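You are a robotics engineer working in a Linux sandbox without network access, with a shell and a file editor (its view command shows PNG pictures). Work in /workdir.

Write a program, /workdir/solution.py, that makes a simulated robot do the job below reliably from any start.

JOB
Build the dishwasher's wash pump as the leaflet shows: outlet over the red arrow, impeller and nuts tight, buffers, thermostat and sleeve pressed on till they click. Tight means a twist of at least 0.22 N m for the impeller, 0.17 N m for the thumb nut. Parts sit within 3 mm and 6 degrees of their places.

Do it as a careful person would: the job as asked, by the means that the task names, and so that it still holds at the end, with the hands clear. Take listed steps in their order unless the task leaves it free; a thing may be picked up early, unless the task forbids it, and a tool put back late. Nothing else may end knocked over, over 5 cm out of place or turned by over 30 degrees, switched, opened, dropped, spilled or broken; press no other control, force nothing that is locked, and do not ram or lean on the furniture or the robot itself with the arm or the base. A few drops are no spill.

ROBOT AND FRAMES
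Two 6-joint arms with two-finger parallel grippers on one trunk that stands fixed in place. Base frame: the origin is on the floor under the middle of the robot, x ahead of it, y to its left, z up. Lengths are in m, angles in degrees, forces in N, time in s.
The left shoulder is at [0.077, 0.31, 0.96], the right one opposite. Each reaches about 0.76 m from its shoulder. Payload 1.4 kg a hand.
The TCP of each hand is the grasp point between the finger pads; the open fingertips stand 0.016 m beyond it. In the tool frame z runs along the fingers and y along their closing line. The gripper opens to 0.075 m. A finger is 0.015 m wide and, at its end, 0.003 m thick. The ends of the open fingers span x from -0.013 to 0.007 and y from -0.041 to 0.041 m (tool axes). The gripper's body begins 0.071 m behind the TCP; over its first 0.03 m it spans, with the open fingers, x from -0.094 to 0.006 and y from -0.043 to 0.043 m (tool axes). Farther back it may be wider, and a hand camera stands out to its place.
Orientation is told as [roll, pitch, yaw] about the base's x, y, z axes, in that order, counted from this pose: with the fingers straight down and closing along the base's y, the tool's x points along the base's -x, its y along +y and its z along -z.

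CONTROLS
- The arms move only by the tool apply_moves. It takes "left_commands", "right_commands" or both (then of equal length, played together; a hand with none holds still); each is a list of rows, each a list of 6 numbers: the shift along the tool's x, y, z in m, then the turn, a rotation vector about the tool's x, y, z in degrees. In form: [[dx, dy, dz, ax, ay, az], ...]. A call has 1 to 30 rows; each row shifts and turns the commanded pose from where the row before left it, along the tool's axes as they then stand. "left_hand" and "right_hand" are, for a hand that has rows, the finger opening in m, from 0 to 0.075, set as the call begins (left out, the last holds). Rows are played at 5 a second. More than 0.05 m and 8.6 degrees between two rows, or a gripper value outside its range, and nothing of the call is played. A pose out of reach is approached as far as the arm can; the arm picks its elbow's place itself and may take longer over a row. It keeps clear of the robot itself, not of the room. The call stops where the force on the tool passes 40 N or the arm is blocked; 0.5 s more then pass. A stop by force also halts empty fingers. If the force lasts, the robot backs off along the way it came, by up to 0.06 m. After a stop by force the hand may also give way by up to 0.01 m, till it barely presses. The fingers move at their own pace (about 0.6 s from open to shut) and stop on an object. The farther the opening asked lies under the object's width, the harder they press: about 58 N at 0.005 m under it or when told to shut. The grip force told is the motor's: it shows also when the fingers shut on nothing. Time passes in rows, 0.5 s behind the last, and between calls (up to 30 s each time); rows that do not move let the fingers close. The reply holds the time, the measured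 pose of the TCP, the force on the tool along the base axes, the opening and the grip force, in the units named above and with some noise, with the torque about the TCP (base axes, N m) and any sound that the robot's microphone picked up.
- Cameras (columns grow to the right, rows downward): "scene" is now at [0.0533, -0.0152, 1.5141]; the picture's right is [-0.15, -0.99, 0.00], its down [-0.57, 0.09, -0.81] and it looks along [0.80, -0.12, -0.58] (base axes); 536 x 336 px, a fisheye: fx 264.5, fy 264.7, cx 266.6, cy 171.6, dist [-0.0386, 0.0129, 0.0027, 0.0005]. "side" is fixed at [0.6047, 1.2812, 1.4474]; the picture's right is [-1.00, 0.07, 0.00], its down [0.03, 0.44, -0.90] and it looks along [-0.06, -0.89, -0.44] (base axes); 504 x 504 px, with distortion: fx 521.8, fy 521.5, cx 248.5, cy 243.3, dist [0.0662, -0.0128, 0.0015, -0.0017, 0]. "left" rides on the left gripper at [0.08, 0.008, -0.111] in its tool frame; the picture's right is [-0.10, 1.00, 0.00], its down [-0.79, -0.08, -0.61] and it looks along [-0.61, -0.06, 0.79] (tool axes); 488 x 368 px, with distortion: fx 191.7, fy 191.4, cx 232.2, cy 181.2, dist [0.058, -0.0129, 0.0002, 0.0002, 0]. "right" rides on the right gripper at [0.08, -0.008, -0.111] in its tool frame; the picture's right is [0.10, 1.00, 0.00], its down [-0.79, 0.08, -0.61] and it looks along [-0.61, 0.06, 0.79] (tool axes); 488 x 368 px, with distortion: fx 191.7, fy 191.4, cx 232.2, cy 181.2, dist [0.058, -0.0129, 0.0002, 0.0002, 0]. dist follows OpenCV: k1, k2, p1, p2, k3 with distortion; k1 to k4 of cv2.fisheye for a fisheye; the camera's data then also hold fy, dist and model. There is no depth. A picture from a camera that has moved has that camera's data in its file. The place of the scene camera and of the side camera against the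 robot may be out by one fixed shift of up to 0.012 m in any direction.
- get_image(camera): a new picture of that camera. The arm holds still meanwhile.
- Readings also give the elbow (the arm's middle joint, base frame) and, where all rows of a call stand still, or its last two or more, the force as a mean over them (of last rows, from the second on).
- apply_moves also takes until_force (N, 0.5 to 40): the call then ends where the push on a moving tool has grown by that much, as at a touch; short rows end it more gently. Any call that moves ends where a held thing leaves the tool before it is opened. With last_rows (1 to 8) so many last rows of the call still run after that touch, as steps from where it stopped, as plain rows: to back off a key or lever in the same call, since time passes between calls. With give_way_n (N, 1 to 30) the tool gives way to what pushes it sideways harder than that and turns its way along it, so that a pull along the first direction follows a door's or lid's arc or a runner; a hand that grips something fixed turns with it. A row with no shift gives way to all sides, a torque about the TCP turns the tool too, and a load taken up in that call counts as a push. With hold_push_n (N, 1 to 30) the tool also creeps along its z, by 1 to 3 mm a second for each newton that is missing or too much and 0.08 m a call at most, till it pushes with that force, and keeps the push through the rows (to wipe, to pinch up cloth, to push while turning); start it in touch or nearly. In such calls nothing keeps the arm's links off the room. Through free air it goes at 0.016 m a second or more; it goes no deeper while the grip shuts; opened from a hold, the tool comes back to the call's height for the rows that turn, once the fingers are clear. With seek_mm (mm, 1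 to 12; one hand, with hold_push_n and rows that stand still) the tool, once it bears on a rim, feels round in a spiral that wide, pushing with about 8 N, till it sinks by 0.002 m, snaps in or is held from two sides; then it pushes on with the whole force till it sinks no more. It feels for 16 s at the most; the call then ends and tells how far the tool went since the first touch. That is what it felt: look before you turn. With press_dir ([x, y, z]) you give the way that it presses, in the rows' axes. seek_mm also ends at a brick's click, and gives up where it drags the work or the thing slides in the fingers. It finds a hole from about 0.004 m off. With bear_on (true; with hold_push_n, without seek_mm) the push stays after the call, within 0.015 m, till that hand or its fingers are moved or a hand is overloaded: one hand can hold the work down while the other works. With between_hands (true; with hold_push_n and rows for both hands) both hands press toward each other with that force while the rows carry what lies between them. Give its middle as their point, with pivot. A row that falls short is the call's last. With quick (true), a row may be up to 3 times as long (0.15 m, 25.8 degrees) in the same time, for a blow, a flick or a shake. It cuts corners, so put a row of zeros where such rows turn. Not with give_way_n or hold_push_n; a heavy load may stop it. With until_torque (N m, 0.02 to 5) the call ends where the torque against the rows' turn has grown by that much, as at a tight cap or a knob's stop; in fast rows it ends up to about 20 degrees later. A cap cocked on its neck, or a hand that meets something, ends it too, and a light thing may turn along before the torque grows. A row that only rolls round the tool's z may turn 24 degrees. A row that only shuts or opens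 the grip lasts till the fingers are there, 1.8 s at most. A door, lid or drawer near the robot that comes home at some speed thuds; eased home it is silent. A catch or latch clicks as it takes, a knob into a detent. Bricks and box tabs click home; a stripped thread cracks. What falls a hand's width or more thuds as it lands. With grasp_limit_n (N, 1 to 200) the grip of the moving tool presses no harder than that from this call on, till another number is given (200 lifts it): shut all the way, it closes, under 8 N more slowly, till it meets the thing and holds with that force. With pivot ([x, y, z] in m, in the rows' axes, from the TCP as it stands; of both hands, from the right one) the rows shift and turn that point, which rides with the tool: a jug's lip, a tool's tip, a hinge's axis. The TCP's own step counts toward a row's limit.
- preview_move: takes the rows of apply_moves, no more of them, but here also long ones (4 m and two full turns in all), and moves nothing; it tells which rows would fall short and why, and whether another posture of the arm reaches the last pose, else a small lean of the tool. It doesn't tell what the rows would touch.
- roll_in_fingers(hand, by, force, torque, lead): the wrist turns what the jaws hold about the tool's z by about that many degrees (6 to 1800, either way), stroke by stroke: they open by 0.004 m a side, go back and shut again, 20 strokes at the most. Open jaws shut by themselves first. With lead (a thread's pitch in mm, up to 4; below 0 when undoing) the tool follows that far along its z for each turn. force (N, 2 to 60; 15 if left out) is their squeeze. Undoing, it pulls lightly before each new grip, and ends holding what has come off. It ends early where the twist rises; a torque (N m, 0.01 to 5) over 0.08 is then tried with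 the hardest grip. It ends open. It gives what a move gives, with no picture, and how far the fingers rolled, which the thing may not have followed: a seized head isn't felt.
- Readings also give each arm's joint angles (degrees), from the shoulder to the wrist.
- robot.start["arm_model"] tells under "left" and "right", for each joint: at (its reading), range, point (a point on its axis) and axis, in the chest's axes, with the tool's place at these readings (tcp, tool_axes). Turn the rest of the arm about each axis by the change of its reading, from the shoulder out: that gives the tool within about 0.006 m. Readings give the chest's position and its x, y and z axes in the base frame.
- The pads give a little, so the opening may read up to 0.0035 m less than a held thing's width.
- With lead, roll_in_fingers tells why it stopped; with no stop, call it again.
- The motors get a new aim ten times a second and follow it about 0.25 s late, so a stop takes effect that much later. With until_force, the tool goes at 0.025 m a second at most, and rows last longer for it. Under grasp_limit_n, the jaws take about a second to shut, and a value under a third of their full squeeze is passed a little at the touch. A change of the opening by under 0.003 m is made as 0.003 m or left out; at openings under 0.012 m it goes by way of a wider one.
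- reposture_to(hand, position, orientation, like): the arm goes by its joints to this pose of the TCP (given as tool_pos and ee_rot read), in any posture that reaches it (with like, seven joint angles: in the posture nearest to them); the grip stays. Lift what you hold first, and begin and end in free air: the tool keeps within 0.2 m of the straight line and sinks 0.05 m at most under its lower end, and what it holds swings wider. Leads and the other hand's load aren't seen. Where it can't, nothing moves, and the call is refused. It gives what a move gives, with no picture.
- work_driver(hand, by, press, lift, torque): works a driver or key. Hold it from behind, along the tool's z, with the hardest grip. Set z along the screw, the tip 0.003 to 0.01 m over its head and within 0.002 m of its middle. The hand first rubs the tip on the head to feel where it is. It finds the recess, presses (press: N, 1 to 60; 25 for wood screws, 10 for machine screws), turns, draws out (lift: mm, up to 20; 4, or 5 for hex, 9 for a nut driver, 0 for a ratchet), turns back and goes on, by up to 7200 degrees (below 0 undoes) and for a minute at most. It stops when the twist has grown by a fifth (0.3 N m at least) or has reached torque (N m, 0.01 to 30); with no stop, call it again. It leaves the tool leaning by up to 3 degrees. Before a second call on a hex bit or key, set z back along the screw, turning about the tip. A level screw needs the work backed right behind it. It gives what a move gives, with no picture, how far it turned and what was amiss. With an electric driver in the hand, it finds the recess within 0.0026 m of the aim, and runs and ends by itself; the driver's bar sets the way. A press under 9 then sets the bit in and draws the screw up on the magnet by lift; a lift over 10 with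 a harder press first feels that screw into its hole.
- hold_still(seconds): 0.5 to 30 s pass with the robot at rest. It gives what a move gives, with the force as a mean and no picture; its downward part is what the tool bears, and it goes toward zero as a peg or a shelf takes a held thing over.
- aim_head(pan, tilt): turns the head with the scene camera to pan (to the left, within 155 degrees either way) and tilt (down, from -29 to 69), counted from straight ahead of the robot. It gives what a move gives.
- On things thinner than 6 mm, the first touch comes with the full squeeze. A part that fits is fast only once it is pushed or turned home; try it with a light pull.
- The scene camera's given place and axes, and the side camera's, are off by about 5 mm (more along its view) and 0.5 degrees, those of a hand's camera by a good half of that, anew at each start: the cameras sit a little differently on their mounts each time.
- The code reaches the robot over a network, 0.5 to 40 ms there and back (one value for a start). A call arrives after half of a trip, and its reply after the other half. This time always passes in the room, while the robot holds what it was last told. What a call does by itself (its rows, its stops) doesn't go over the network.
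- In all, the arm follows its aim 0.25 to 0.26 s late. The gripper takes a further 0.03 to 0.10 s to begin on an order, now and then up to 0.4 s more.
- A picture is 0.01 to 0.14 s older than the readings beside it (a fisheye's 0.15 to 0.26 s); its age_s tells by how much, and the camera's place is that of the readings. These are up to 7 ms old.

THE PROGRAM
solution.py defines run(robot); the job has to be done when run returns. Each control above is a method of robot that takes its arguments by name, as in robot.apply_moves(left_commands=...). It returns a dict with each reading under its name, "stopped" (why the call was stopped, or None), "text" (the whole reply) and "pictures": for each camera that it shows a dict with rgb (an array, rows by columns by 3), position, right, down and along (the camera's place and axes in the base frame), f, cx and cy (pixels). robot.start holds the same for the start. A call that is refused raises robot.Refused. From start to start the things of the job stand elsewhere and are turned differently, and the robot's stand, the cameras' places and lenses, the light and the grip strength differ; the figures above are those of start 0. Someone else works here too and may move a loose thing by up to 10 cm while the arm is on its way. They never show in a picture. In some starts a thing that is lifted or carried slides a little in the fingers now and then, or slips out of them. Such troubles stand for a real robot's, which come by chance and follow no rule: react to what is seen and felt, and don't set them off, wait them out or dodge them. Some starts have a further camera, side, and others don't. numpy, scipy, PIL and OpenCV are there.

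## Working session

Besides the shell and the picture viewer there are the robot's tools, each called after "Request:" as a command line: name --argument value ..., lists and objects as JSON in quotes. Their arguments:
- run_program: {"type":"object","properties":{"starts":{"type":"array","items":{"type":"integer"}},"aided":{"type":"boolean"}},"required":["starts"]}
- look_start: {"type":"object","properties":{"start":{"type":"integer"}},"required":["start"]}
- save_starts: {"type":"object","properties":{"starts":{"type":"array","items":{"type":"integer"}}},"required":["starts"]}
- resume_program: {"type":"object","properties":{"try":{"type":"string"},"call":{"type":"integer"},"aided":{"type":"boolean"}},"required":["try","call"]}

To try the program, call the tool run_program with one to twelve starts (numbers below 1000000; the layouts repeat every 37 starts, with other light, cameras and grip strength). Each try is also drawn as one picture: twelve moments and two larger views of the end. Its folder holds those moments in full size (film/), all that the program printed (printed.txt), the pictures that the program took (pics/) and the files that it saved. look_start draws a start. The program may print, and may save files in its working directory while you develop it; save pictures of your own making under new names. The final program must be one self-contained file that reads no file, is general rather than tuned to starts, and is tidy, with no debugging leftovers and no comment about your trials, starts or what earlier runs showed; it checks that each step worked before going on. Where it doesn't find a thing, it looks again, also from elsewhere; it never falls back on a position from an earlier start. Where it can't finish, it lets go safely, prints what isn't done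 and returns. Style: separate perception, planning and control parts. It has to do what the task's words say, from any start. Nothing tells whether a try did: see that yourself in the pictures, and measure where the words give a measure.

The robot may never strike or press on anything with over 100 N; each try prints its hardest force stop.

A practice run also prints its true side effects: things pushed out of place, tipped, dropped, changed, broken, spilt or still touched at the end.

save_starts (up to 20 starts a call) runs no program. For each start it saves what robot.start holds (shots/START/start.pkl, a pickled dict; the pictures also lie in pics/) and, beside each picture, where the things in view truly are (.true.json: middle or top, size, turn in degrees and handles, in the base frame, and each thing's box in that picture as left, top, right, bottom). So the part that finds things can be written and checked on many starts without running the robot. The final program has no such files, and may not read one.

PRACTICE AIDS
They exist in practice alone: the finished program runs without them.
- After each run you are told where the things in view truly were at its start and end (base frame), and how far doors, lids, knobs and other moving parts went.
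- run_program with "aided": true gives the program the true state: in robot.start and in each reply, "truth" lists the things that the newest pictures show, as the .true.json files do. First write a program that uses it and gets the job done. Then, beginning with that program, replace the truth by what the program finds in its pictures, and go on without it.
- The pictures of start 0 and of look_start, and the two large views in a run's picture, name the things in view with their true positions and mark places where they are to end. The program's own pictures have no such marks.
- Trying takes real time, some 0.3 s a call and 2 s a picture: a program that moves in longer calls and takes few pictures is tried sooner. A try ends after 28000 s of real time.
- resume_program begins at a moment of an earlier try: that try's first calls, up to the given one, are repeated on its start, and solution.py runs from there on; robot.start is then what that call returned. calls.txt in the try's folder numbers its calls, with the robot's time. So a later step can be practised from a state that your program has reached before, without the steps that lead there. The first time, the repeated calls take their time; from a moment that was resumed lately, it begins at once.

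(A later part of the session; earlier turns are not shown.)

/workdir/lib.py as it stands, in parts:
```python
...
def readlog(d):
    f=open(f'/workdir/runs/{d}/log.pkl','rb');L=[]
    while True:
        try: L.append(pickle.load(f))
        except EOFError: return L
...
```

```bash
cd /workdir && cat src/g_control.py src/h_moves.py src/dev.py
```

```text
# =============================================================================================
# Control: joint moves that make up for friction and softness
# =============================================================================================

ROWS_PER_CALL = 30
LONGEST_LEAD = 114.  # of the aim over the tool; with much more the arm counts as blocked
FRICTION = np.array([.3, .8, .7, .5, .4, .4]) * DEG  # how far each joint trails its aim
ASTRAY = 2.2 * DEG  # a joint that trails so much farther in free air follows another aim


class Arm:
    """One arm's readings and aims, as joint angles."""

    def __init__(self, side, reply):
        self.side = side
        self.q = self.aim = reported_joints(reply, side)
        self.trail = {-1: -FRICTION.copy(), 1: FRICTION.copy()}
        self.sense = np.zeros(6)

    def expected_trail(self, sense):
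        return np.where(sense > 0, self.trail[1], self.trail[-1])

    def aims_along(self, path):
        """Aims under which the joints follow a path; also which way each joint moved last."""
        aim, last, sense, aims = self.aim, self.q, np.zeros(6), []
        for q in path:
            moving = abs(q - last) > .03 * DEG
            sense = np.where(moving, np.sign(q - last), sense)
            last = np.where(moving, q, last)
            aim = np.where(sense != 0, last + self.expected_trail(sense), aim)
            aims.append(aim)
        return aims, sense

    def learn_trail(self, sense):
        """After a move through free air, how far the joints trail shows their friction."""
        surprise = np.clip(self.aim - self.q - self.expected_trail(sense), -.4 * DEG, .4 * DEG)
        for way, trail in self.trail.items():
            trail += surprise * np.where(sense == way, .7, .15) * (sense != 0)

    def astray(self):
        lag = self.aim - self.q
        return abs(lag - np.clip(lag, self.trail[-1], self.trail[1])).max() > ASTRAY

    def lead(self):
        """How far the aim lies ahead of the tool."""
        return norm(difference(forward(self.side, self.aim), forward(self.side, self.q))[:3])

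    def rows_to(self, aims, quick):
        """Rows of apply_moves that lead through the aims."""
        rows, last = [], forward(self.side, self.aim)
        for aim in np.clip(aims, *JOINT_ENDS):
            goal = forward(self.side, aim)
            gap = difference(goal, last)
            count = int(max(norm(gap[:3]) / 49.5, norm(gap[3:]) / (8.55 * DEG)) / (3 if quick else 1)) + 1
            for step in [between(last, goal, (k + 1) / count) for k in range(count)]:
                change = inverse(last) @ step
                rows.append(np.r_[change[:3, 3] / 1000, rotation_vector(change[:3, :3]) / DEG])
                last = step
            self.aim = aim
        return [row.tolist() for row in rows]


class Rig:
    """The robot's controls; every reply is passed on to the world's estimate."""

    def __init__(self, robot, world):
        self.robot, self.world = robot, world
        self.arms = {side: Arm(side, robot.start) for side in SIGN}
        self.reply, self.clicks = robot.start, 0
        self.take(robot.start)

    def take(self, reply):
        self.reply = reply
        self.clicks += any(sound in str(reply.get('heard')) for sound in ('snap', 'click'))
        for side, arm in self.arms.items():
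            q = reported_joints(reply, side)
            arm.sense = np.where(abs(q - arm.q) > .15 * DEG, np.sign(q - arm.q), arm.sense)
            arm.q = q
            self.world.joints_moved(side, q, arm.sense, reply[side + '_grip_width'] * 1000)
        return reply

    def play(self, aims, **options):
        """Plays aims for one arm or both."""
        rows = {side: self.arms[side].rows_to(aims[side], options.get('quick')) for side in aims}
        length = max(map(len, rows.values()))
        for first in range(0, length, ROWS_PER_CALL):
            commands = {side + '_commands': (own + [[0.] * 6] * (length - len(own)))
                        [first:first + ROWS_PER_CALL] for side, own in rows.items()}
            try:
                reply = self.take(self.robot.apply_moves(**commands, **options))
            except self.robot.Refused as refusal:
                reply = {'stopped': str(refusal)}
            if reply['stopped'] or any('out of reach' in key for key in reply):
                note('cut', reply['stopped'], [(k, v) for k, v in reply.items() if 'reach' in k])
                for side in aims:
                    self.arms[side].aim = self.arms[side].q
                    self.settle_aim(side)
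                if not reply['stopped']:
                    raise Crowded('a move fell short')
                raise (Slipped if 'left the tool' in reply['stopped'] else Trouble)(reply['stopped'])

    def glide(self, paths, free=True, opening=None, **options):
        """Moves along joint paths; `free` says that nothing can be in the way."""
        plans = {side: self.arms[side].aims_along(path) for side, path in paths.items()}
        if opening is not None:
            options.update({side + '_hand': opening / 1000 for side in paths})
        self.play({side: aims for side, (aims, _) in plans.items()}, **options)
        for side, (_, sense) in plans.items() if free else ():
            arm = self.arms[side]
            if arm.astray():
                note('astray', side, (arm.aim - arm.q) / DEG)
                self.settle_aim(side)
                self.play({side: arm.aims_along([(arm.q + paths[side][-1]) / 2, paths[side][-1]])[0]})
            else:
                arm.learn_trail(sense)

    def settle_aim(self, side):
        """Makes the robot's own aim equal to the one kept here."""
        arm = self.arms[side]
        q, tool = arm.q, forward(side, arm.q)
        angles = Rotation.from_matrix(tool[:3, :3] @ FINGERS_DOWN).as_euler('xyz', degrees=True)
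        with contextlib.suppress(self.robot.Refused):
            self.take(self.robot.reposture_to(hand=side, position=(tool[:3, 3] / 1000).tolist(),
                                              orientation=angles.tolist()))
            arm.aim = q

    def ease(self, side):
        """Takes the push off a tool that bears on something."""
        arm = self.arms[side]
        for _ in range(3):
            lead = arm.aim - arm.q
            self.play({side: [arm.q + lead / 2, arm.q]})
            if abs(lead).max() < 4 * DEG:
                break

    def grip(self, side, opening, squeeze=None):
        """Sets the fingers' opening and returns the one that they reach."""
        options = {side + '_hand': opening / 1000}
        if squeeze:
            options['grasp_limit_n'] = squeeze
        try:
            self.play({side: [self.arms[side].aim] * 2}, **options)
        except Slipped:
            self.play({side: [self.arms[side].aim] * 2}, **options)
        return self.world.hands[side].opening

    def force(self, side):
        """The push on the tool, as a mean if the last rows stood still."""
        return np.array(self.reply.get(side + '_mean force', self.reply[side + '_ft_force']))

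    def twist(self, side):
        """The torque (N m) that resists the tool's turning clockwise about the vertical."""
        return self.reply[side + '_torque'][2]

    def picture(self, name):
        picture = self.robot.get_image(camera=name)['pictures'][name]
        camera = self.world.cameras[name]
        if name == 'scene':
            camera.local, self.world.known = reported_camera(picture), {}
        return View(picture, camera)

    def head_picture(self, pan, tilt):
        self.take(self.robot.aim_head(pan=pan, tilt=tilt))
        self.take(self.robot.hold_still(seconds=.5))
        return self.picture('scene')


# =============================================================================================
# Skills: moving the hands and looking
# =============================================================================================

JOINT_SETS = [list(joints) for count in range(1, 7) for joints in itertools.combinations(range(6), count)]
# Places over a tray (x, y in the bench's frame, for the left side), distances and turns to look from.
SURVEY = [(-85, 320, 330, 0), (55, 290, 260, -10), (-110, 420, 240, 15), (-195, 380, 210, 0),
          (-130, 260, 230, -10), (40, 440, 260, 10), (-150, 80, 260, 0), (-30, 300, 210, 30),
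          (60, 120, 280, 0), (40, 500, 210, 50), (-150, 150, 210, 50), (110, 150, 210, 0),
          (-150, 380, 210, 0), (110, 380, 210, 0), (-60, 40, 210, -50)]


class Mover:
    """Moves of the hands, and the looks that keep the estimate up to date."""

    def __init__(self, robot):
        self.world = World(robot.start)
        self.rig, self.planner = Rig(robot, self.world), Planner(self.world)

    def tool(self, side):
        return self.world.pose(self.world.hands[side])

    def held(self, side):
        return next((t for t in self.world.things if t.parent is self.world.hands[side]), None)

    def look(self, side, *wanted, seek=False):
        """Takes a picture with a hand's camera; with `seek`, also looks for the lost parts."""
        finder = Finder(self.world, self.rig.picture(side))
        merits = finder.update([thing for thing in wanted if thing.parent is not None])
        if seek:
            finder.find([part for part in self.world.parts if part.parent is None])
        return merits

    def watch(self, thing, *others):
        """Looks at a thing with each hand's camera that has it in sight; its best merit."""
        merits = [self.look(side, thing, *others).get(thing, 0) for side in SIGN
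                  if thing.parent is not None and self.planner.in_sight(side, thing)]
        return max(merits, default=0)

    def slide(self, side, tool, pace=1., free=True, opening=None):
        path = self.planner.straight(side, self.tool(side), tool, pace)
        self.rig.glide({side: path}, free, opening)

    def lift(self, side, height, pace=1.):
        """Straight up toward this height. At the end of the arm's reach the hand leans, or stops short."""
        tips = self.tool(side) @ pose(PINCH)
        across = polar(DEG, bearing(tips[:3, 3] - shoulder(side)) - 90 * DEG)
        for share, lean in itertools.product((1, .75, .5, .25), (0, 3, -3, 7, -7, 12)):
            goal = pose(tips[:3, 3] + Z * height * share, rotation(across * lean) @ tips[:3, :3]) @ pose(-PINCH)
            if self.world.joints_for(side, goal)[1] > -4:
                return self.slide(side, goal, pace)

    def travel(self, side, tool, opening=None):
        """Travels to a pose if there is a free way. True if there was."""
        path = self.planner.route(side, tool)
        if path is not None:
            self.rig.glide({side: path}, opening=opening)
        return path is not None

    def go(self, side, tool, opening=None):
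        """Travels to a pose. If need be the other arm makes way, and this one goes round by its parking place."""
        if not (self.travel(side, tool, opening) or any(
                self.park(hindrance) and self.travel(side, tool, opening)
                for hindrance in (OTHER[side], side, OTHER[side]))):
            raise Crowded('there is no free way for the %s arm' % side)

    def go_both(self, tools, opening=None):
        """Both arms travel, at the same time if their ways keep apart."""
        paths = {side: self.planner.route(side, tool) for side, tool in tools.items()}
        if None not in paths.values() and self.planner.keep_apart(paths):
            return self.rig.glide(paths, opening=opening)
        for side in sorted(tools, key=lambda side: paths[side] is None):
            self.go(side, tools[side], opening)

    @staticmethod
    def parking(side):
        return pose((250, 520 * SIGN[side], 990), hand_axes(35 * DEG * SIGN[side], 15 * DEG))

    def park(self, side):
        """Takes an arm out of the way, if need be after a step aside. True if it could."""
        sidesteps = [pose((x, y * SIGN[side], z)) @ self.tool(side)
                     for x, y, z in ((0, 90, 20), (-60, 40, 20), (-40, 0, 70), (40, 60, 20))]
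        for sidestep in [None] + sidesteps:
            with contextlib.suppress(Crowded):
                if sidestep is None or self.planner.margin(side, [sidestep]) > LEAST_MARGIN and self.travel(side, sidestep):
                    if self.travel(side, self.parking(side)):
                        return True
        return False

    def creep(self, side, point, twist, radius=0., free=True):
        """A small move of a point that rides with the hand, by the joints that make it most
        exactly. The turn about the vertical counts as it shows at the given radius."""
        world, arm = self.world, self.rig.arms[side]
        base, true = world.arm_frame(side), arm.q + world.hands[side].bend(world.state, arm.q)
        slope = np.kron(np.eye(2), base[:3, :3]) @ jacobian(side, true, transform(inverse(base), point))
        weights = np.array([1, 1, .4, 14, 14, radius + 3])
        slope, wanted = slope * weights[:, None], twist * weights
        options = []
        for joints in JOINT_SETS:
            step = np.zeros(6)
            step[joints] = np.linalg.solve(slope[:, joints].T @ slope[:, joints] + 20 * np.eye(len(joints)),
                                           slope[:, joints].T @ wanted)
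            step = np.clip(arm.q + step, np.minimum(JOINT_LOW, arm.q), np.maximum(JOINT_HIGH, arm.q)) - arm.q
            turning_back = step * (arm.aim - arm.q) < 0
            scatter = np.where(turning_back, (.2, .1, .1, .07, .07, .07), .03) * (step != 0) * DEG
            options.append((norm(slope @ step - wanted) ** 2 + norm(norm(slope.T) * scatter) ** 2, step))
        step = min(options, key=lambda option: option[0])[1]
        before = arm.q #DEV
        self.rig.glide({side: [arm.q + step * share for share in ((.7, 1) if twist[2] < -2 else (1,))]}, free)
        note('creep', twist[:3], 'dq', step / DEG, 'miss', (arm.q - before - step) / DEG, (slope @ (arm.q - before) - wanted)[:3] / weights[:3])

    def push(self, side, tool, force, point):
        """Aims at a pose and pushes beyond it with a force that acts at a point of the tool."""
        arm = self.rig.arms[side]
        q = self.world.joints_for(side, tool)[0]
        lead = lead_for(side, arm.q, force, point)
        aim = q + lead + np.clip(lead + q - arm.q, arm.trail[-1], arm.trail[1])
        self.rig.play({side: [(arm.aim + aim) / 2, aim, aim, aim]})

    def find_bench(self):
        """Takes the arms out of the head's view and finds the trays and the motor."""
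        world, rig = self.world, self.rig
        for side in SIGN:
            Fitter(world, View(rig.robot.start['pictures'][side], world.cameras[side])).fit(
                [world.hands[side].fingers])
            rig.settle_aim(side)
        rig.glide({side: self.planner.straight(side, self.tool(side), pose((0, 80 * sign, 10)) @ self.parking(side))
                   for side, sign in SIGN.items()})
        if not any(find_bench(world, view) and Finder(world, view).find_motor() for view in self.head_views()):
            raise Trouble('the bench with the motor is not in sight')

    def head_views(self):
        for pan, tilt in ((0, 62), (0, 50), (25, 55), (-25, 55)):
            yield self.rig.head_picture(pan, tilt)

    def find_motor(self):
        """Makes sure of the motor's place from the head, and looks for it if it has been moved."""
        world = self.world
        self.go_both({side: self.parking(side) for side in SIGN})
        for view in self.head_views():
            finder, before = Finder(world, view), world.snapshot()
            if finder.merit(world.motor) > SEEN:
                return
            world.restore(before)
            if finder.find_motor():
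                return
        raise Lost('the motor is not in sight')

    def survey(self, enough):
        """Looks over the bench from one place after another till `enough` says so."""
        world = self.world
        for x, y, distance, turn in SURVEY:
            tools = {side: self.planner.viewpoint(
                side, transform(world.pose(world.bench), (x, y * sign, 0)), distance, turn * sign * DEG)
                for side, sign in SIGN.items()}
            tools = {side: tool for side, tool in tools.items() if tool is not None}
            for group in [tools] if y > 200 else [{side: tool} for side, tool in tools.items()]:
                if group and not enough():
                    self.go_both(group, FULL_OPENING)
                    for side in group:
                        self.look(side, seek=True)
                    note('survey missing', [p.name for p in world.parts if p.parent is None])

    def inspect(self, side, thing, distance=230., turn=0.):
        """Takes a look at a thing from near by; its merit there."""
        middle = transform(self.world.pose(thing), thing.shape.middle)
        tool = self.planner.viewpoint(side, middle, distance, turn)
        if tool is None:
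            return 0
        self.go(side, tool)
        return self.look(side, thing).get(thing, 0)

    def search(self, thing, site, seat):
        """Takes a thing to have fallen at a site, and looks for it on its seat and around there."""
        world = self.world
        near_seat = norm((site - transform(world.pose(seat.base), seat.local[:3, 3]))[:2]) < 30
        site = np.r_[site[:2], world.support_height(site)]
        world.lose(thing)
        for side, turn in itertools.product(sorted(SIGN, key=lambda side: norm(site - shoulder(side))), (-30, 30)):
            tool = self.planner.viewpoint(side, site, 270, turn * DEG)
            if tool is not None and thing.parent is None:
                self.go(side, tool, FULL_OPENING)
                finder = Finder(world, self.rig.picture(side))
                finder.update()
                if not (near_seat and finder.find_on_seat(thing, seat)):
                    finder.find([thing])
                note('search', thing.name, thing.parent and world.pose(thing)[:3, 2:].T, true_of(thing) if thing.parent else '')

    def examine(self, thing):
        """Looks at a fallen part from several sides to tell which way up it lies."""
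        world, rivals, count = self.world, [], 0
        middle = transform(world.pose(thing), thing.shape.middle)
        for side, turn in itertools.product(sorted(SIGN, key=lambda side: norm(middle - shoulder(side))), (-50, 50, 0)):
            tool = self.planner.viewpoint(side, middle, 160, turn * DEG, 20 * DEG)
            if tool is not None:
                self.go(side, tool, FULL_OPENING)
                rivals, count = Finder(world, self.rig.picture(side)).weigh_rests(thing, rivals), count + 1
                if count > 3 or count > 1 and (len(rivals) < 2 or rivals[0][0] > rivals[1][0] + .12):
                    break
        thing.fallen, thing.strayed = is_tipped(thing.local), False
        if count and rivals[0][0] / count < GONE:
            world.disbelieve(thing)
        note('examined', thing.name, thing.parent and world.pose(thing)[:3, 2:].T, true_of(thing) if thing.parent else '')


import pickle,time,os,traceback
np.set_printoptions(precision=2,suppress=True,linewidth=220)
DEV={'robot':None,'notes':None}
class Rec:
    def __init__(s,robot):
        s.robot=robot;s.start=robot.start;s.Refused=robot.Refused;s.f=open('log.pkl','wb');s.n=0;s.t=time.time();s.clock=robot.start.get('clock',0)
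        pickle.dump(('start',{},robot.start),s.f);DEV.update(robot=s,notes=open('notes.txt','w'),looks=open('looks.pkl','wb'))
    def __getattr__(s,name):
        def call(**kw):
            r=getattr(s.robot,name)(**kw);s.n+=1;pickle.dump((name,kw,r),s.f);s.f.flush();s.clock=r.get('clock',s.clock)
            if s.clock>2600 or time.time()-s.t>6200: raise RuntimeError('time is up')
            T={}
            for t in r.get('truth') or []: T.setdefault(TRUE_NAMES.get(t['name'],t['name']),[]).append(t)
            if T: DEV['truth']={**({'motor':DEV['truth']['motor']} if 'motor' in DEV.get('truth',{}) else {}),**T}
            for k,v in r.items():
                if 'sound' in k or 'heard' in k or 'micro' in k or 'leaves' in k or 'slip' in k: note('SOUND',k,v)
            return r
        return call
def fmt(x):
    if isinstance(x,(float,np.floating)): return f'{x:.2f}'
    if isinstance(x,dict): return '{'+' '.join(f'{getattr(k,"name",k)}:{fmt(v)}' for k,v in x.items())+'}'
    return str(x)
def note(*a):
    if DEV['notes']: DEV['notes'].write(f"{DEV['robot'].n:4d} {DEV['robot'].clock:6.1f} "+' '.join(map(fmt,a))+'\n');DEV['notes'].flush()
def all_nodes(w): return [w.bench,*w.hands.values(),*w.cameras.values(),*w.things,w.floor]
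def dump_world(w,kind=np.float64):
    N=all_nodes(w);ix=lambda n:None if n is None else N.index(n)
    return dict(state=w.state.copy(),cov=w.covariance.astype(kind),nodes=[(ix(n.parent),n.local,n.misses) if isinstance(n,Node) else (n.q,n.sense,n.opening) for n in N[:-1]])
def load_world(w,d):
    N=all_nodes(w);w.state=d['state'].copy();w.covariance=d['cov'].astype(float);w.known={}
    for n,x in zip(N,d['nodes']):
        if isinstance(n,Node): n.parent,n.local,n.misses=None if x[0] is None else N[x[0]],x[1],x[2]
        else: n.q,n.sense,n.opening=x
_update=Finder.update
def _logged(self,wanted=()):
    if not DEV['notes']: return _update(self,wanted)
    w=self.world;a=dump_world(w,np.float32);m=_update(self,wanted);b=dump_world(w);b['cov']=None
    pickle.dump((DEV['robot'].n,self.view.camera.name,[w.things.index(t) for t in wanted],a,b),DEV['looks']);DEV['looks'].flush()
    note('look',self.view.camera.name,{t:m.get(t,-1.) for t in wanted});return m
Finder.update=_logged
TRUE_NAMES={'wash motor':'motor','slinger ring':'slinger','housing gasket':'gasket','pump housing':'housing','motor capacitor':'capacitor','thumb nut':'nut','inlet sleeve':'sleeve','rubber buffer':'buffer'}
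def true_of(thing):
    T=DEV.get('truth') or {};m=T.get('motor')
    if not m: return ''
    R=rotation(Z*(m[0]['yaw']+90)*DEG);o=np.array(m[0]['centre'])*1000;o[2]=740
    L=[((np.array(t['centre'])*1000-o)@R,t) for t in T.get(thing.name,[])]
    if not L: return 'TRUE none'
    w=DEV['world'];c,t=min(L,key=lambda l:norm(l[0]-w.relative(thing,w.motor)[:3,3]))
    return f"TRUE {c[:2].round(1)} z {t['foot_top_z'][0]*1000-740:.0f}..{t['foot_top_z'][1]*1000-740:.0f} yaw {t['yaw']-m[0]['yaw']:.1f} tilt {t['tilt']} myaw {m[0]['yaw']}"
```

```bash
cd /workdir && cat g.sh; ls runs | grep 028; awk '/^ *1(48[0-9]|49[0-9]|50[0-3])[ :]/' runs/028_start142/calls.txt | cut -c1-260 | head -30; grep -n 'poke sleeve' runs/028_start142/notes.txt
```

```text
#!/bin/bash
# g.sh run [extra pattern]
grep -E "STEP|TROUBLE|FAILED|RESULT|Error|File|END|poke|SOUND|cut|lost${2:+|$2}" /workdir/runs/$1/notes.txt | cut -c1-${W:-140}
028_start112
028_start114
028_start119
028_start123
028_start126
028_start130
028_start131
028_start137
028_start140
028_start142
028_start144
028_start147
1480 2072.1 s apply_moves
1481 2073.2 s apply_moves
1482 2074.0 s apply_moves
1483 2074.7 s apply_moves
1484 2075.5 s apply_moves
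1485 2076.4 s apply_moves
1486 2077.7 s apply_moves
1487 2079.1 s apply_moves
1488 2080.4 s apply_moves
1489 2081.8 s apply_moves
1490 2082.7 s apply_moves
1491 2083.6 s apply_moves
1492 2085.2 s apply_moves
1493 2086.0 s reposture_to
1494 2087.3 s apply_moves
1495 2092.1 s apply_moves
1496 2093.1 s aim_head
1497 2094.2 s hold_still
1498 2094.2 s get_image
1499 2099.7 s apply_moves
1500 2099.8 s get_image
1501 2101.0 s apply_moves
1502 2101.1 s get_image
1503 2102.4 s apply_moves
1628:1465 2053.2 poke sleeve left lean 15.34
1658:1498 2094.2 poke sleeve left lean 15.24
```

```bash
cd /workdir && sed -n 1590,1668p runs/028_start142/notes.txt | cut -c1-190; export OMP_NUM_THREADS=1 OPENBLAS_NUM_THREADS=1; python - <<'E'
from lib import *
L=readlog('028_start142')
for i in range(1485,1496):
    n,kw,r=L[i]
    print(i,n,{k:v for k,v in kw.items() if 'commands' not in k},r.get('stopped'),r.get('heard'),r['left_grip_width'],r['left_finger_force'],r['left_ft_force'],r['left_tool_pos'])
E
```

```text
1442 2034.5 steer 29.20 h 28.67 [0.34 0.37] [-0.44  0.16  0.  ] [3.4 1.7 1.1]
1443 2035.2 creep [0.34 0.37 0.  ] dq [ 0.    0.    0.   -0.1   0.   -0.05] miss [ 0.03 -0.02  0.04 -0.19  0.   -0.01] [0.36 0.62 0.33]
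1443 2035.2 steer 29.20 h 28.99 [-0.35 -0.61] [-0.63  0.33  0.  ] [2.4 2.3 1. ]
1444 2035.9 creep [-0.35 -0.61  0.  ] dq [ 0.   -0.1   0.13  0.    0.    0.22] miss [-0.01 -0.18 -0.03 -0.01  0.01 -0.22] [0.26 0.43 1.52]
1444 2035.9 steer 29.20 h 30.52 [-0.25 -0.42] [-0.75  0.48  0.  ] [ 3.3  3.2 -0.8]
1445 2036.9 creep [-0.25 -0.42 -2.5 ] dq [ 0.    0.    0.56 -0.56  0.    0.14] miss [ 0.    0.02 -0.32  0.39  0.01  0.23] [ 0.   -0.29  1.15]
1445 2036.9 steer 28.02 h 29.17 [0.   0.28] [-0.56  0.52  0.  ] [ 3.6  1.6 -0.1]
1446 2037.8 creep [ 0.    0.28 -3.65] dq [ 0.    0.    0.9  -1.07  0.   -0.21] miss [-0.04 -0.13 -0.21  0.29  0.06  0.04] [ 0.01 -0.15  1.78]
1446 2037.8 steer 25.52 h 27.30 [-0.02  0.23] [-0.77  0.62  0.01] [2.6 2.2 0.3]
1447 2038.7 creep [-0.02  0.23 -4.27] dq [ 0.    0.    1.05 -1.25  0.   -0.18] miss [ 0.04  0.   -0.31  0.39 -0.02  0.21] [-0.21 -0.14  1.17]
1447 2038.7 steer 23.02 h 24.20 [0.24 0.15] [-0.81  0.72  0.01] [ 2.3  1.7 -0.3]
1448 2039.7 creep [ 0.24  0.15 -3.68] dq [ 0.    0.    0.92 -1.14  0.    0.  ] miss [ 0.01 -0.13  0.14  0.01 -0.07 -0.  ] [-0.44 -0.51  0.16]
1448 2039.7 steer 20.52 h 20.70 [0.49 0.52] [-0.89  0.91  0.01] [3.6 1.7 0.5]
1449 2040.6 creep [ 0.49  0.52 -5.  ] dq [ 0.    0.75  0.   -0.36  0.   -0.1 ] miss [ 0.02 -0.63  0.55 -0.46  0.    0.09] [-0.11  0.01  2.2 ]
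1449 2040.6 steer 15.70 h 17.90 [0.14 0.  ] [-1.    1.02  0.01] [-0.2 -0.9 -0.1]
1449 2040.6 THREADED sleeve
1450 2041.6 creep [ 0.14  0.   -8.  ] dq [ 0.    1.15  0.   -0.37  0.    0.  ] miss [ 0.01 -1.04  0.    0.23  0.   -0.01] [0.2  0.41 7.43]
1450 2041.6 steer 9.90 h 17.32 [-0.19 -0.41] [-1.02  1.04  0.01] [-0.3 -1.2  2.5]
1451 2042.5 creep [-0.19 -0.41 -8.  ] dq [ 0.    1.12  0.   -0.26  0.    0.14] miss [ 0.01 -0.61  0.01  0.1   0.01 -0.04] [0.17 0.37 4.36]
1451 2042.5 steer 9.32 h 14.38 [-0.28 -0.47] [-0.83  0.87  0.01] [-0.9 -1.8  1.1]
1452 2043.5 creep [-0.28 -0.47 -8.  ] dq [ 0.    1.11  0.   -0.25  0.    0.13] miss [-0.05 -0.56 -0.01  0.14  0.09  0.18] [ 0.31 -0.06  4.05]
1452 2043.5 steer 6.38 h 10.44 [-0.28 -0.02] [-0.52  0.56  0.  ] [-2.3 -1.4 -0.2]
1453 2044.5 creep [-0.28 -0.02 -8.  ] dq [ 0.    1.13  0.   -0.32  0.   -0.18] miss [ 0.09 -0.69  0.04  0.24 -0.17  0.01] [-0.28 -0.1   4.58]
1453 2044.5 steer 2.44 h 7.05 [ 0.69 -0.34] [-0.32  0.22  0.  ] [-3.8 -3.8 -0.4]
1454 2045.4 creep [ 0.69 -0.34 -8.  ] dq [ 0.    1.15  0.   -0.48  0.    0.59] miss [-0.03 -0.88 -0.01  0.27  0.14 -0.11] [-0.06  0.48  6.37]
1454 2045.4 steer -0.95 h 5.42 [ 0.1  -0.55] [-0.23  0.25  0.  ] [-1.2 -1.7  1.3]
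1455 2046.4 creep [ 0.1  -0.55 -8.  ] dq [ 0.    1.12  0.   -0.35  0.    0.4 ] miss [-0.07 -0.74  0.    0.3   0.15  0.01] [-0.18 -0.13  5.13]
1455 2046.4 steer -2.58 h 2.51 [-0.28  0.64] [ 0.16  0.14 -0.  ] [-3.5 -3.9  1.4]
1456 2047.3 creep [-0.28  0.64 -5.31] dq [ 0.    0.77  0.   -0.29  0.   -0.62] miss [ 0.11 -0.76 -0.01  0.24 -0.12  0.2 ] [-0.03  0.29  5.37]
1456 2047.3 steer -2.80 h 2.56 [-0.   -0.22] [ 0.08  0.13 -0.  ] [-0.5 -1.8  1.6]
1456 2047.3 down 2.56
1457 2048.7 press 3.00 [1.11 1.31 5.14] [-0.52  0.05 -0.68] [-0.12  0.02  0.19]
1458 2049.6 eased [-0.1  0.4  1.1]
1461 2051.4 look left {sleeve:0.54}
1462 2051.4 look right {sleeve:0.61}
1464 2053.2 look left {sleeve:0.52}
1465 2053.2 look right {sleeve:0.57}
1465 2053.2 RESULT sleeve merit 0.61 [-0.36 -0.24  2.41] [ 0.04 -0.28 -0.  ] z 120.94 
1465 2053.2 poke sleeve left lean 15.34
1468 2062.2 look left {sleeve:0.68}
1470 2063.5 look left {sleeve:0.67}
1471 2064.9 creep [ 1.49  3.09 -2.17] dq [ 0.    0.    0.47 -0.27  1.02  0.  ] miss [ 0.08 -0.02  0.15 -0.04  0.36 -0.19] [ 0.91  1.73 -0.54]
1472 2065.6 creep [-0.43 -1.28  0.52] dq [ 0.   -0.07  0.   -0.12  0.    1.54] miss [-0.07 -0.07  0.42 -0.22  0.13  0.08] [-0.77  0.46 -1.37]
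1473 2066.5 creep [ 0.69 -0.57  1.38] dq [ 0.   -0.17  0.   -0.16  0.    0.  ] miss [ 0.1   0.29 -0.13  0.24 -0.1  -0.05] [-0.25  0.88 -1.7 ]
1474 2066.5 look left {sleeve:0.69}
1475 2067.8 creep [ 0.18 -0.41 -4.18] dq [ 0.    0.    0.96 -1.08  0.    0.28] miss [-0.02 -0.18  0.18 -0.2   0.08  0.08] [ 0.15 -0.14  0.55]
1477 2069.9 creep [ 0.51 -1.51 -1.33] dq [ 0.    0.    0.33 -0.7   0.    0.99] miss [-0.01  0.05  0.86 -0.58  0.09 -0.19] [-1.22  1.62 -4.21]
1478 2070.6 creep [ 2.16 -2.93  4.22] dq [ 0.   -0.52  0.   -0.58  0.    0.88] miss [ 0.01  0.39  0.13  0.25  0.08 -0.15] [-1.58  2.03 -3.69]
1479 2071.4 creep [ 0.69 -0.85  3.69] dq [ 0.   -0.48  0.   -0.05  0.    0.17] miss [ 0.02  0.41 -0.    0.07  0.   -0.18] [-0.51  0.94 -3.17]
1480 2072.1 creep [ 0.87 -1.61  3.17] dq [ 0.   -0.4   0.   -0.22  0.    0.73] miss [-0.02  0.23  0.06  0.15  0.18 -0.03] [-0.74  1.3  -2.1 ]
1480 2072.1 at grip sleeve [ 0.46 -0.72  2.58] [ 0.26  0.66 -4.13] [ 3.8 -1.8 -0.8]
1481 2073.2 feel 0 [ 0.52 -0.52  0.11] [ 1.54 -0.84 -0.69]
1482 2074.0 creep [ 0.52 -0.52  0.11] dq [ 0.    0.    0.   -0.16  0.    0.06] miss [ 0.01 -0.02  0.    0.17  0.   -0.06] [-0.51  0.62 -0.02]
1482 2074.0 feel 1.50 [ 0.51 -0.62 -1.48] [ 1.2 -0.9 -0.6]
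1483 2074.7 creep [ 0.51 -0.62 -1.48] dq [ 0.    0.    0.36 -0.6   0.    0.16] miss [-0.   -0.34  0.6  -0.32  0.   -0.16] [-0.82  0.88 -0.18]
1483 2074.7 feel 3 [ 0.85 -0.93 -1.32] [ 4.  -3.   0.6]
1484 2075.5 creep [ 0.85 -0.93 -1.32] dq [ 0.    0.    0.33 -0.67  0.    0.17] miss [ 0.03 -0.19  0.18  0.11  0.01 -0.19] [-0.59  1.08  0.55]
1484 2075.5 feel 4.50 [ 0.61 -1.11 -2.05] [ 3.4 -2.8  3.7]
1485 2076.4 creep [ 0.61 -1.11 -2.05] dq [ 0.    0.    0.51 -0.87  0.    0.51] miss [-0.03 -0.17 -0.15  0.49  0.08 -0.2 ] [-0.74  0.86  1.8 ]
1486 2077.7 press 3.00 [ 0.7  -0.43  4.66] [ 0.04  0.22 -0.27] [ 0.05 -0.18 -0.09]
1487 2079.1 press 6.50 [-1.36  0.41  8.48] [ 0.27  0.98 -0.7 ] [ 0.2  -0.17 -0.03]
1488 2080.4 press 10.00 [-0.61 -0.14 13.45] [ 0.15  1.04 -1.56] [ 0.26 -0.25 -0.12]
1489 2081.8 SOUND heard snap
1489 2081.8 press 13.50 [ 0.06 -1.08 18.08] [-0.4   1.83 -3.11] [ 0.39 -0.14 -0.21]
1491 2083.6 eased [-4.4  1.8 -2.3]
1492 2085.2 cut stopped in row 2 (left hand): the held thing left the tool; the commanded pose is now the measured one []
1493 2086.0 TROUBLE stopped in row 2 (left hand): the held thing left the tool; the commanded pose is now the measured one
1494 2087.3 SOUND heard pop
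1498 2094.2 poke sleeve left lean 15.24
1499 2099.7 SOUND heard thud, thud, thud, thud
1500 2099.7 look left {sleeve:0.12}
1502 2101.0 look left {sleeve:0.14}
1503 2102.4 astray left [ 0.18 -0.11 -1.14  0.61  0.34 -0.15]
1506 2104.1 look left {sleeve:0.14}
1508 2105.7 look left {sleeve:0.15}
1510 2107.6 look left {sleeve:0.16}
1513 2117.7 look right {sleeve:0.18}
1515 2119.8 look right {}
1515 2119.8 on seat sleeve 0.17
1485 apply_moves {} None None 0.0445 51.5 [3.9, -2.1, 5.2] [0.394, 0.0116, 0.8772]
1486 apply_moves {} None None 0.0445 51.1 [1.0, -0.6, 5.3] [0.3952, 0.0131, 0.8769]
1487 apply_moves {} None None 0.0445 51.1 [-0.7, 1.2, 7.6] [0.3954, 0.0139, 0.8765]
1488 apply_moves {} None None 0.0445 51.5 [-0.4, 0.1, 13.1] [0.3953, 0.0139, 0.8756]
1489 apply_moves {} None snap 0.0447 52.6 [-0.2, -1.3, 19.8] [0.3947, 0.0147, 0.8741]
1490 apply_moves {} None None 0.0447 52.1 [-5.7, 3.2, -2.6] [0.3955, 0.0138, 0.876]
1491 apply_moves {} None None 0.0447 52.4 [-4.4, 1.8, -2.3] [0.3958, 0.0137, 0.8762]
1492 apply_moves {} stopped in row 2 (left hand): the held thing left the tool; the commanded pose is now the measured one None 0.0372 12.3 [0.0, 0.2, 0.3] [0.3941, 0.0141, 0.8825]
1493 reposture_to {'hand': 'left', 'position': [0.3941163122088246, 0.014064086332696794, 0.882479718125567], 'orientation': [-2.106583340478569, -12.990764228785936, -40.08845298464483]} None None 0.0372 12.0 [0.3, 0.2, 0.1] [0.3938, 0.0139, 0.8824]
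1494 apply_moves {} None pop 0.0372 12.2 [-2.1, 1.9, -2.7] [0.3909, 0.016, 0.9318]
1495 apply_moves {} None None 0.0372 11.6 [2.1, 1.1, 0.9] [0.2422, 0.5113, 0.9841]
```

```bash
cd /workdir && W=170 ./g.sh 028_start147 'plan' | head -120
```

```text
  31   63.2 STEP 0 buffer 175.86 31.95
  31   63.2 plan buffer right 12.39 motor lean 8.00
  73  105.1 SOUND heard snap
  82  110.5 RESULT buffer merit 0.50 [-0.16 -0.17  1.36] [-0.23 -0.49  0.  ] z 9.66 
  82  110.5 STEP 1 buffer 277.02 38.37
  82  110.5 plan buffer right 18.19 motor lean 15.00
 119  156.3 SOUND heard snap
 128  162.0 RESULT buffer merit 0.65 [-1.4   0.13  1.97] [-5.   -0.94  0.11] z 10.27 
 128  162.0 STEP 2 capacitor 374.98 45.51
 128  162.0 plan capacitor right 20.18 motor lean 15.00
 166  208.0 RESULT capacitor merit 0.69 [-1.19 -1.62  1.65] [ 0.75 -0.41 -0.  ] z 9.95 
 166  208.0 STEP 3 slinger 458.29 52.59
 166  208.0 plan slinger left 18.84 motor lean 15.00
 175  217.5 cut stopped in row 1 (left hand): the force on the tool passed its limit at 48 N (the readings are from after the stop); the commanded pose is now the measure
 176  218.2 TROUBLE stopped in row 1 (left hand): the force on the tool passed its limit at 48 N (the readings are from after the stop); the commanded pose is now the mea
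 181  226.7 plan slinger left 18.29 motor lean 15.00
 190  236.5 cut stopped in row 1 (left hand): the force on the tool passed its limit at 48 N (the readings are from after the stop); the commanded pose is now the measure
 191  237.2 TROUBLE stopped in row 1 (left hand): the force on the tool passed its limit at 48 N (the readings are from after the stop); the commanded pose is now the mea
 196  243.0 plan slinger left 18.13 motor lean 15.00
 266  311.1 RESULT slinger merit 0.53 [ 0.24 -0.09  0.28] [ 0.19 -0.25 -0.  ] z 52.28 
 266  311.1 STEP 4 seal plate 649.43 65.12
 266  311.1 plan seal plate left 18.83 motor lean 15.00
 312  360.3 RESULT seal plate merit 0.64 [-0.21 -0.43  0.82] [0.1  0.   0.34] z 62.82 
 312  360.3 STEP 5 seal seat 747.56 71.38
 312  360.3 plan seal seat left 16.34 motor lean 15.00
 318  368.4 lost heater tube 0.08
 320  370.2 plan seal seat left 14.82 motor lean 15.00
 363  411.3 RESULT seal seat merit 0.65 [-0.3   0.9   0.44] [-0.02 -0.02 -0.  ] z 66.94 
 363  411.3 STEP 6 spring seal 849.59 80.52
 363  411.3 plan spring seal left 18.80 motor lean 15.00
 413  459.8 RESULT spring seal merit 0.64 [-1.07  0.39  1.23] [-3.17 -2.71  0.07] z 79.73 
 413  459.8 STEP 7 impeller 986.17 87.59
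 413  459.8 plan impeller left 19.83 motor lean 15.00
 473  550.4 RESULT impeller merit 0.69 [ 0.24 -0.37  0.43] [ 0.08 -0.24 -0.  ] z 92.93 
 473  550.4 STEP 8 gasket 1248.82 98.43
 473  550.4 plan gasket left 16.20 seal plate lean 15.00
 515  590.6 RESULT gasket merit 0.70 [0.01 0.81 5.64] [ 2.76 -1.58  0.03] z 72.81 
 515  590.6 poke gasket right lean 17.08
 537  617.8 RESULT gasket merit 0.51 [0.24 0.59 3.75] [-1.05 -2.51 -0.03] z 70.92 
 537  617.8 poke gasket right lean 13.99
 560  642.9 RESULT gasket merit 0.55 [-0.34 -0.34  5.18] [-3.79  1.33  0.08] z 72.36 
 560  642.9 poke gasket left lean 16.08
 590  680.5 RESULT gasket merit 0.54 [-0.54  1.07  4.42] [ 2.91  3.7  -0.06] z 71.61 
 590  680.5 poke gasket right lean 14.25
 624  720.1 RESULT gasket merit 0.60 [-0.46 -0.06  1.81] [-0.96  0.69  0.01] z 69.02 
 624  720.1 STEP 9 heater tube 1583.88 124.73
 624  720.1 plan heater tube left 19.17 seal plate lean 15.00
 670  768.7 RESULT heater tube merit 0.60 [-0.08 -0.88  0.67] [0.02 0.91 0.  ] z 67.87 
 670  768.7 STEP 10 guide ring 1679.55 131.92
 670  768.7 plan guide ring left 15.88 heater tube lean 15.00
 712  808.0 RESULT guide ring merit 0.62 [-0.61  0.55 -0.96] [-0.09 -0.77  0.  ] z 89.13 
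 712  808.0 STEP 11 housing 1753.88 140.33
 712  808.0 plan housing right 19.26 motor lean 15.00
 752  856.4 RESULT housing merit 0.53 [-0.42 -0.58  1.15] [ 0.37 -0.51  0.12] z 71.65 
 752  856.4 STEP 12 nut 1888.12 146.99
 752  856.4 plan nut right 17.75 motor lean 15.00
 834  996.9 cut stopped in row 7 (right hand): the held thing left the tool; the commanded pose is now the measured one []
 836  998.8 TROUBLE stopped in row 7 (right hand): the held thing left the tool; the commanded pose is now the measured one
 873 1043.1 cut stopped in row 3 (right hand): the held thing left the tool; the commanded pose is now the measured one []
 875 1045.0 TROUBLE stopped in row 3 (right hand): the held thing left the tool; the commanded pose is now the measured one
 916 1091.2 RESULT nut merit 0.57 [-0.4  -0.24  1.57] [-0.9  -1.83 -0.02] z 119.57 
 916 1091.2 STEP 13 nut 2586.67 165.24
 916 1091.2 plan nut right 18.77 motor lean 15.00
 934 1111.7 TROUBLE the fingers do not get to the nut
 939 1117.5 plan nut right 18.32 motor lean 15.00
1029 1259.8 RESULT nut merit 0.56 [-0.15 -0.13  0.79] [ 1.86  0.75 -0.01] z 118.79 
1029 1259.8 STEP 14 nut 3219.63 179.38
1033 1270.4 plan nut right 18.87 motor lean 15.00
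1108 1399.4 RESULT nut merit 0.63 [ 0.13 -0.6   1.39] [ 1.46 -0.89 -0.01] z 119.39 
1135 1424.9 RESULT nut merit 0.69 [ 0.65 -1.17  0.75] [ 3.85  1.63 -0.05] z 118.75 
1164 1466.9 RESULT nut merit 0.61 [ 0.58 -0.21  1.05] [ 2.1   1.49 -0.01] z 119.05 
1181 1491.8 RESULT nut merit 0.69 [-0.03 -0.77  1.68] [ 0.87 -1.11 -0.01] z 119.68 
1202 1512.8 RESULT nut merit 0.62 [-0.32 -0.1   2.12] [1.58 0.63 0.01] z 120.12 
1202 1512.8 STEP 15 thermostat 4241.60 210.33
1202 1512.8 plan thermostat right 11.16 housing lean 80.35
1208 1520.6 plan thermostat right 10.05 housing lean 50.36
1211 1523.8 plan thermostat right 11.09 housing lean 80.46
1251 1562.4 RESULT thermostat merit 0.71 [-0.3   0.95 -1.24] [-2.18 -0.9  -0.01] z 122.71 
1266 1586.9 SOUND heard snap
1273 1592.3 RESULT thermostat merit 0.61 [-1.8   0.42  0.38] [-1.63  0.73  0.02] z 124.33 
1273 1592.3 STEP 16 sleeve 4450.20 221.04
1273 1592.3 plan sleeve right 17.25 housing lean 15.00
1314 1636.8 RESULT sleeve merit 0.68 [0.24 0.35 2.06] [ 0.92 -0.23 -0.01] z 120.76 
1314 1636.8 poke sleeve right lean 16.14
1333 1655.4 SOUND heard snap
1338 1658.7 RESULT sleeve merit 0.65 [0.13 0.48 0.46] [ 1.02 -0.54 -0.01] z 119.16 
1338 1658.7 STEP 17 clamp ring 4666.61 228.81
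1338 1658.7 plan clamp ring right 17.43 sleeve lean 15.00
1377 1696.2 RESULT clamp ring merit 0.58 [0.57 0.68 1.46] [-1.74  3.95  0.03] z 124.67 
1378 1701.5 END 4763.05 233.80
```

```bash
cd /workdir && awk '$1>=166 && $1<=216' runs/028_start147/notes.txt | cut -c1-200; export OMP_NUM_THREADS=1 OPENBLAS_NUM_THREADS=1; python - <<'E'
from lib import *
L=readlog('028_start147')
for i in list(range(170,178))+list(range(186,192)):
    n,kw,r=L[i]
    print(i,n,{k:v for k,v in kw.items() if 'commands' not in k},(r.get('stopped') or '')[:40],r.get('heard'),r.get('left_grip_width'),r.get('left_finger_force'),r.get('left_ft_force'),r.get('left_tool_pos'))
E
```

```text
 166  208.0 look right {capacitor:0.69}
 166  208.0 RESULT capacitor merit 0.69 [-1.19 -1.62  1.65] [ 0.75 -0.41 -0.  ] z 9.95 
 166  208.0 STEP 3 slinger 458.29 52.59
 166  208.0 plan slinger left 18.84 motor lean 15.00
 168  211.9 look left {slinger:0.63}
 170  213.3 look left {slinger:0.62}
 171  214.3 creep [ 0.17  2.03 -0.67] dq [ 0.43  0.36 -0.26  0.    0.    0.  ] miss [ 0.31 -0.03  0.22  0.    0.02 -0.05] [-2.1   0.81 -0.52]
 172  215.0 creep [ 1.87 -0.17  0.51] dq [ 0.    0.   -0.16  0.    0.    1.08] miss [ 0.12  0.   -0.32  0.05  0.01 -0.28] [1.83 1.5  0.87]
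 173  215.8 creep [-1.67 -1.45 -0.82] dq [0.   0.17 0.   0.41 0.   1.08] miss [ 0.    0.05 -0.16  0.45  0.1   0.3 ] [-0.83 -0.14  0.13]
 174  216.7 at grip slinger [0.42 0.22 0.34] [ 0.53 -0.39 -3.  ] [ 0.1 -0.5  1.3]
 175  217.5 cut stopped in row 1 (left hand): the force on the tool passed its limit at 48 N (the readings are from after the stop); the commanded pose is now the measured one []
 176  218.2 TROUBLE stopped in row 1 (left hand): the force on the tool passed its limit at 48 N (the readings are from after the stop); the commanded pose is now the measured one
 181  226.7 plan slinger left 18.29 motor lean 15.00
 183  230.6 look left {slinger:0.60}
 185  232.1 look left {slinger:0.57}
 186  233.2 creep [ 1.   -0.31 -3.07] dq [ 0.    0.79  0.   -0.58  0.    1.41] miss [-0.28 -0.16  0.44 -0.15  0.37 -0.26] [-2.37 -0.73 -0.62]
 187  234.0 creep [2.37 0.68 0.61] dq [ 0.    0.    0.   -0.49  0.    0.32] miss [-0.17  0.48  0.06 -0.09  0.21  0.3 ] [-1.46 -0.7  -2.59]
 188  234.7 creep [1.46 0.68 2.6 ] dq [ 0.    0.   -0.97  1.3   0.   -0.37] miss [ 0.07  0.03  0.1  -0.36 -0.04  0.15] [ 0.74  0.4  -0.46]
 189  235.7 at grip slinger [-0.13 -0.33  0.42] [ 0.03 -0.46 -1.47] [0.1 0.3 2.8]
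 190  236.5 cut stopped in row 1 (left hand): the force on the tool passed its limit at 48 N (the readings are from after the stop); the commanded pose is now the measured one []
 191  237.2 TROUBLE stopped in row 1 (left hand): the force on the tool passed its limit at 48 N (the readings are from after the stop); the commanded pose is now the measured one
 196  243.0 plan slinger left 18.13 motor lean 15.00
 198  247.8 refit slinger 0.24 0.65 [ 2.4   0.21 -0.02 -0.03 -0.03 -0.  ]
 198  247.8 look left {slinger:0.65}
 200  249.3 look left {slinger:0.68}
 201  250.7 creep [-0.59  0.81 -2.89] dq [ 0.    0.72  0.   -0.14  0.   -2.31] miss [-0.16  0.24  0.03 -0.06  0.01  0.13] [-0.61 -1.04 -1.04]
 202  251.4 creep [0.68 1.27 1.03] dq [ 0.2  -0.26  0.    0.    0.   -0.18] miss [ 0.02  0.18  0.18 -0.14 -0.19 -0.27] [-1.05 -0.85 -1.21]
 203  252.2 creep [0.69 1.9  1.2 ] dq [ 0.33 -0.3   0.    0.    0.   -0.26] miss [-0.05  0.03  0.02 -0.03 -0.    0.06] [-0.07 -0.29 -0.14]
 205  253.9 creep [ 1.5   0.18 -0.62] dq [ 0.    0.18  0.   -0.61  0.    0.89] miss [-0.05 -0.15  0.13 -0.06  0.09 -0.01] [-0.24  0.    0.27]
 205  253.9 at grip slinger [ 0.18 -0.06 -0.27] [-0.29  0.36  1.83] [0.5 0.8 0.9]
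 206  255.2 nip 12.80 12.60 1.50
 206  255.2 gripped slinger 12.60 1.50
 208  256.3 look left {slinger:0.54}
 208  256.3 in hand [-0.73 -0.01  0.12] [ 0.62 -3.91  0.02]
 210  261.2 look left {slinger:0.55 motor:0.60}
 211  261.2 refit slinger 0.56 0.68 [ 0.28  0.03 -0.53  0.02  5.78 -0.08]
 211  261.2 look right {slinger:0.68 motor:0.67}
 211  261.2 brought [-0.    2.15 -3.1 ] [-2.55 -2.97  0.07] ['0.55', '0.68'] ['0.60', '0.67']
 212  263.0 creep [ -0.     2.15 -14.  ] dq [ 0.   -1.62  6.09 -5.2   0.43  0.  ] miss [ 0.    0.32  0.28 -0.1   0.03  0.15] [-0.9   0.97 -3.71]
 212  263.0 steer 59.80 h 56.00 [ 1.6  -2.49] [-2.77 -2.59  0.06] [ 6.2 -5.9  0.7]
 213  263.0 look left {slinger:0.64}
 214  263.0 look right {slinger:0.57}
 215  264.4 creep [ 2.31 -1.67  0.  ] dq [ 0.   -2.99  5.4  -5.23  0.   -0.63] miss [-0.04  0.68 -1.11  0.69  0.07 -0.18] [ 0.77 -0.75 -0.42]
 215  264.4 steer 55.70 h 54.91 [-0.82  0.09] [-2.33 -2.12  0.04] [ 2.3 -4.1  0.6]
 216  265.2 creep [-0.82  0.09  0.  ] dq [ 0.   -1.97  3.56 -3.02  0.    0.64] miss [ 0.04 -0.12  0.23 -0.39  0.12  0.22] [ 1.   -0.25  0.07]
 216  265.2 steer 55.70 h 55.19 [-1.13 -0.31] [-1.02 -0.98  0.01] [ 5.9 -5.9 -0.1]
170 get_image {'camera': 'left'}  None None None None None
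171 apply_moves {}  None 0.0219 0.1 [-3.0, -2.4, 1.1] [0.2972, 0.3847, 0.7691]
172 apply_moves {}  None 0.0219 0.0 [-1.6, -0.9, 1.1] [0.3007, 0.386, 0.7706]
173 apply_moves {}  None 0.0219 0.0 [-0.8, -0.5, 0.9] [0.2984, 0.3845, 0.7698]
174 apply_moves {}  None 0.0219 0.0 [0.1, -0.5, 1.3] [0.2985, 0.3843, 0.7607]
175 apply_moves {'left_hand': 0.0128, 'grasp_limit_n': 10} stopped in row 1 (left hand): the force  None 0.0283 0.0 [1.1, 0.3, -0.5] [0.2993, 0.3844, 0.7614]
176 reposture_to {'hand': 'left', 'position': [0.2992949241141073, 0.38438848936607634, 0.7613608900005687], 'orientation': [-0.9426581993573868, -14.929485289092433, 45.574876057226774]}  None 0.0223 0.1 [-0.2, -0.3, -1.0] [0.2993, 0.3846, 0.7615]
177 apply_moves {}  None 0.0223 0.2 [0.0, 0.1, -3.2] [0.3007, 0.3847, 0.8217]
186 apply_moves {}  None 0.0223 0.1 [-0.5, -0.6, 0.7] [0.2974, 0.3818, 0.7686]
187 apply_moves {}  None 0.0223 0.1 [-0.2, 0.1, 0.9] [0.2983, 0.3817, 0.7665]
188 apply_moves {}  None 0.0223 0.0 [-3.0, 0.0, 0.2] [0.3005, 0.3828, 0.7687]
189 apply_moves {}  None 0.0223 0.0 [0.1, 0.3, 2.8] [0.2997, 0.3827, 0.7602]
190 apply_moves {'left_hand': 0.0128, 'grasp_limit_n': 10} stopped in row 1 (left hand): the force  None 0.0223 0.2 [-0.7, 0.5, 1.2] [0.3016, 0.383, 0.7614]
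191 reposture_to {'hand': 'left', 'position': [0.301606923204105, 0.3830157168056037, 0.7613824979596805], 'orientation': [-0.897455622764669, -14.768795357519998, 76.77236617169842]}  None 0.0223 0.1 [-0.6, -0.1, -0.8] [0.3015, 0.3829, 0.7615]
```

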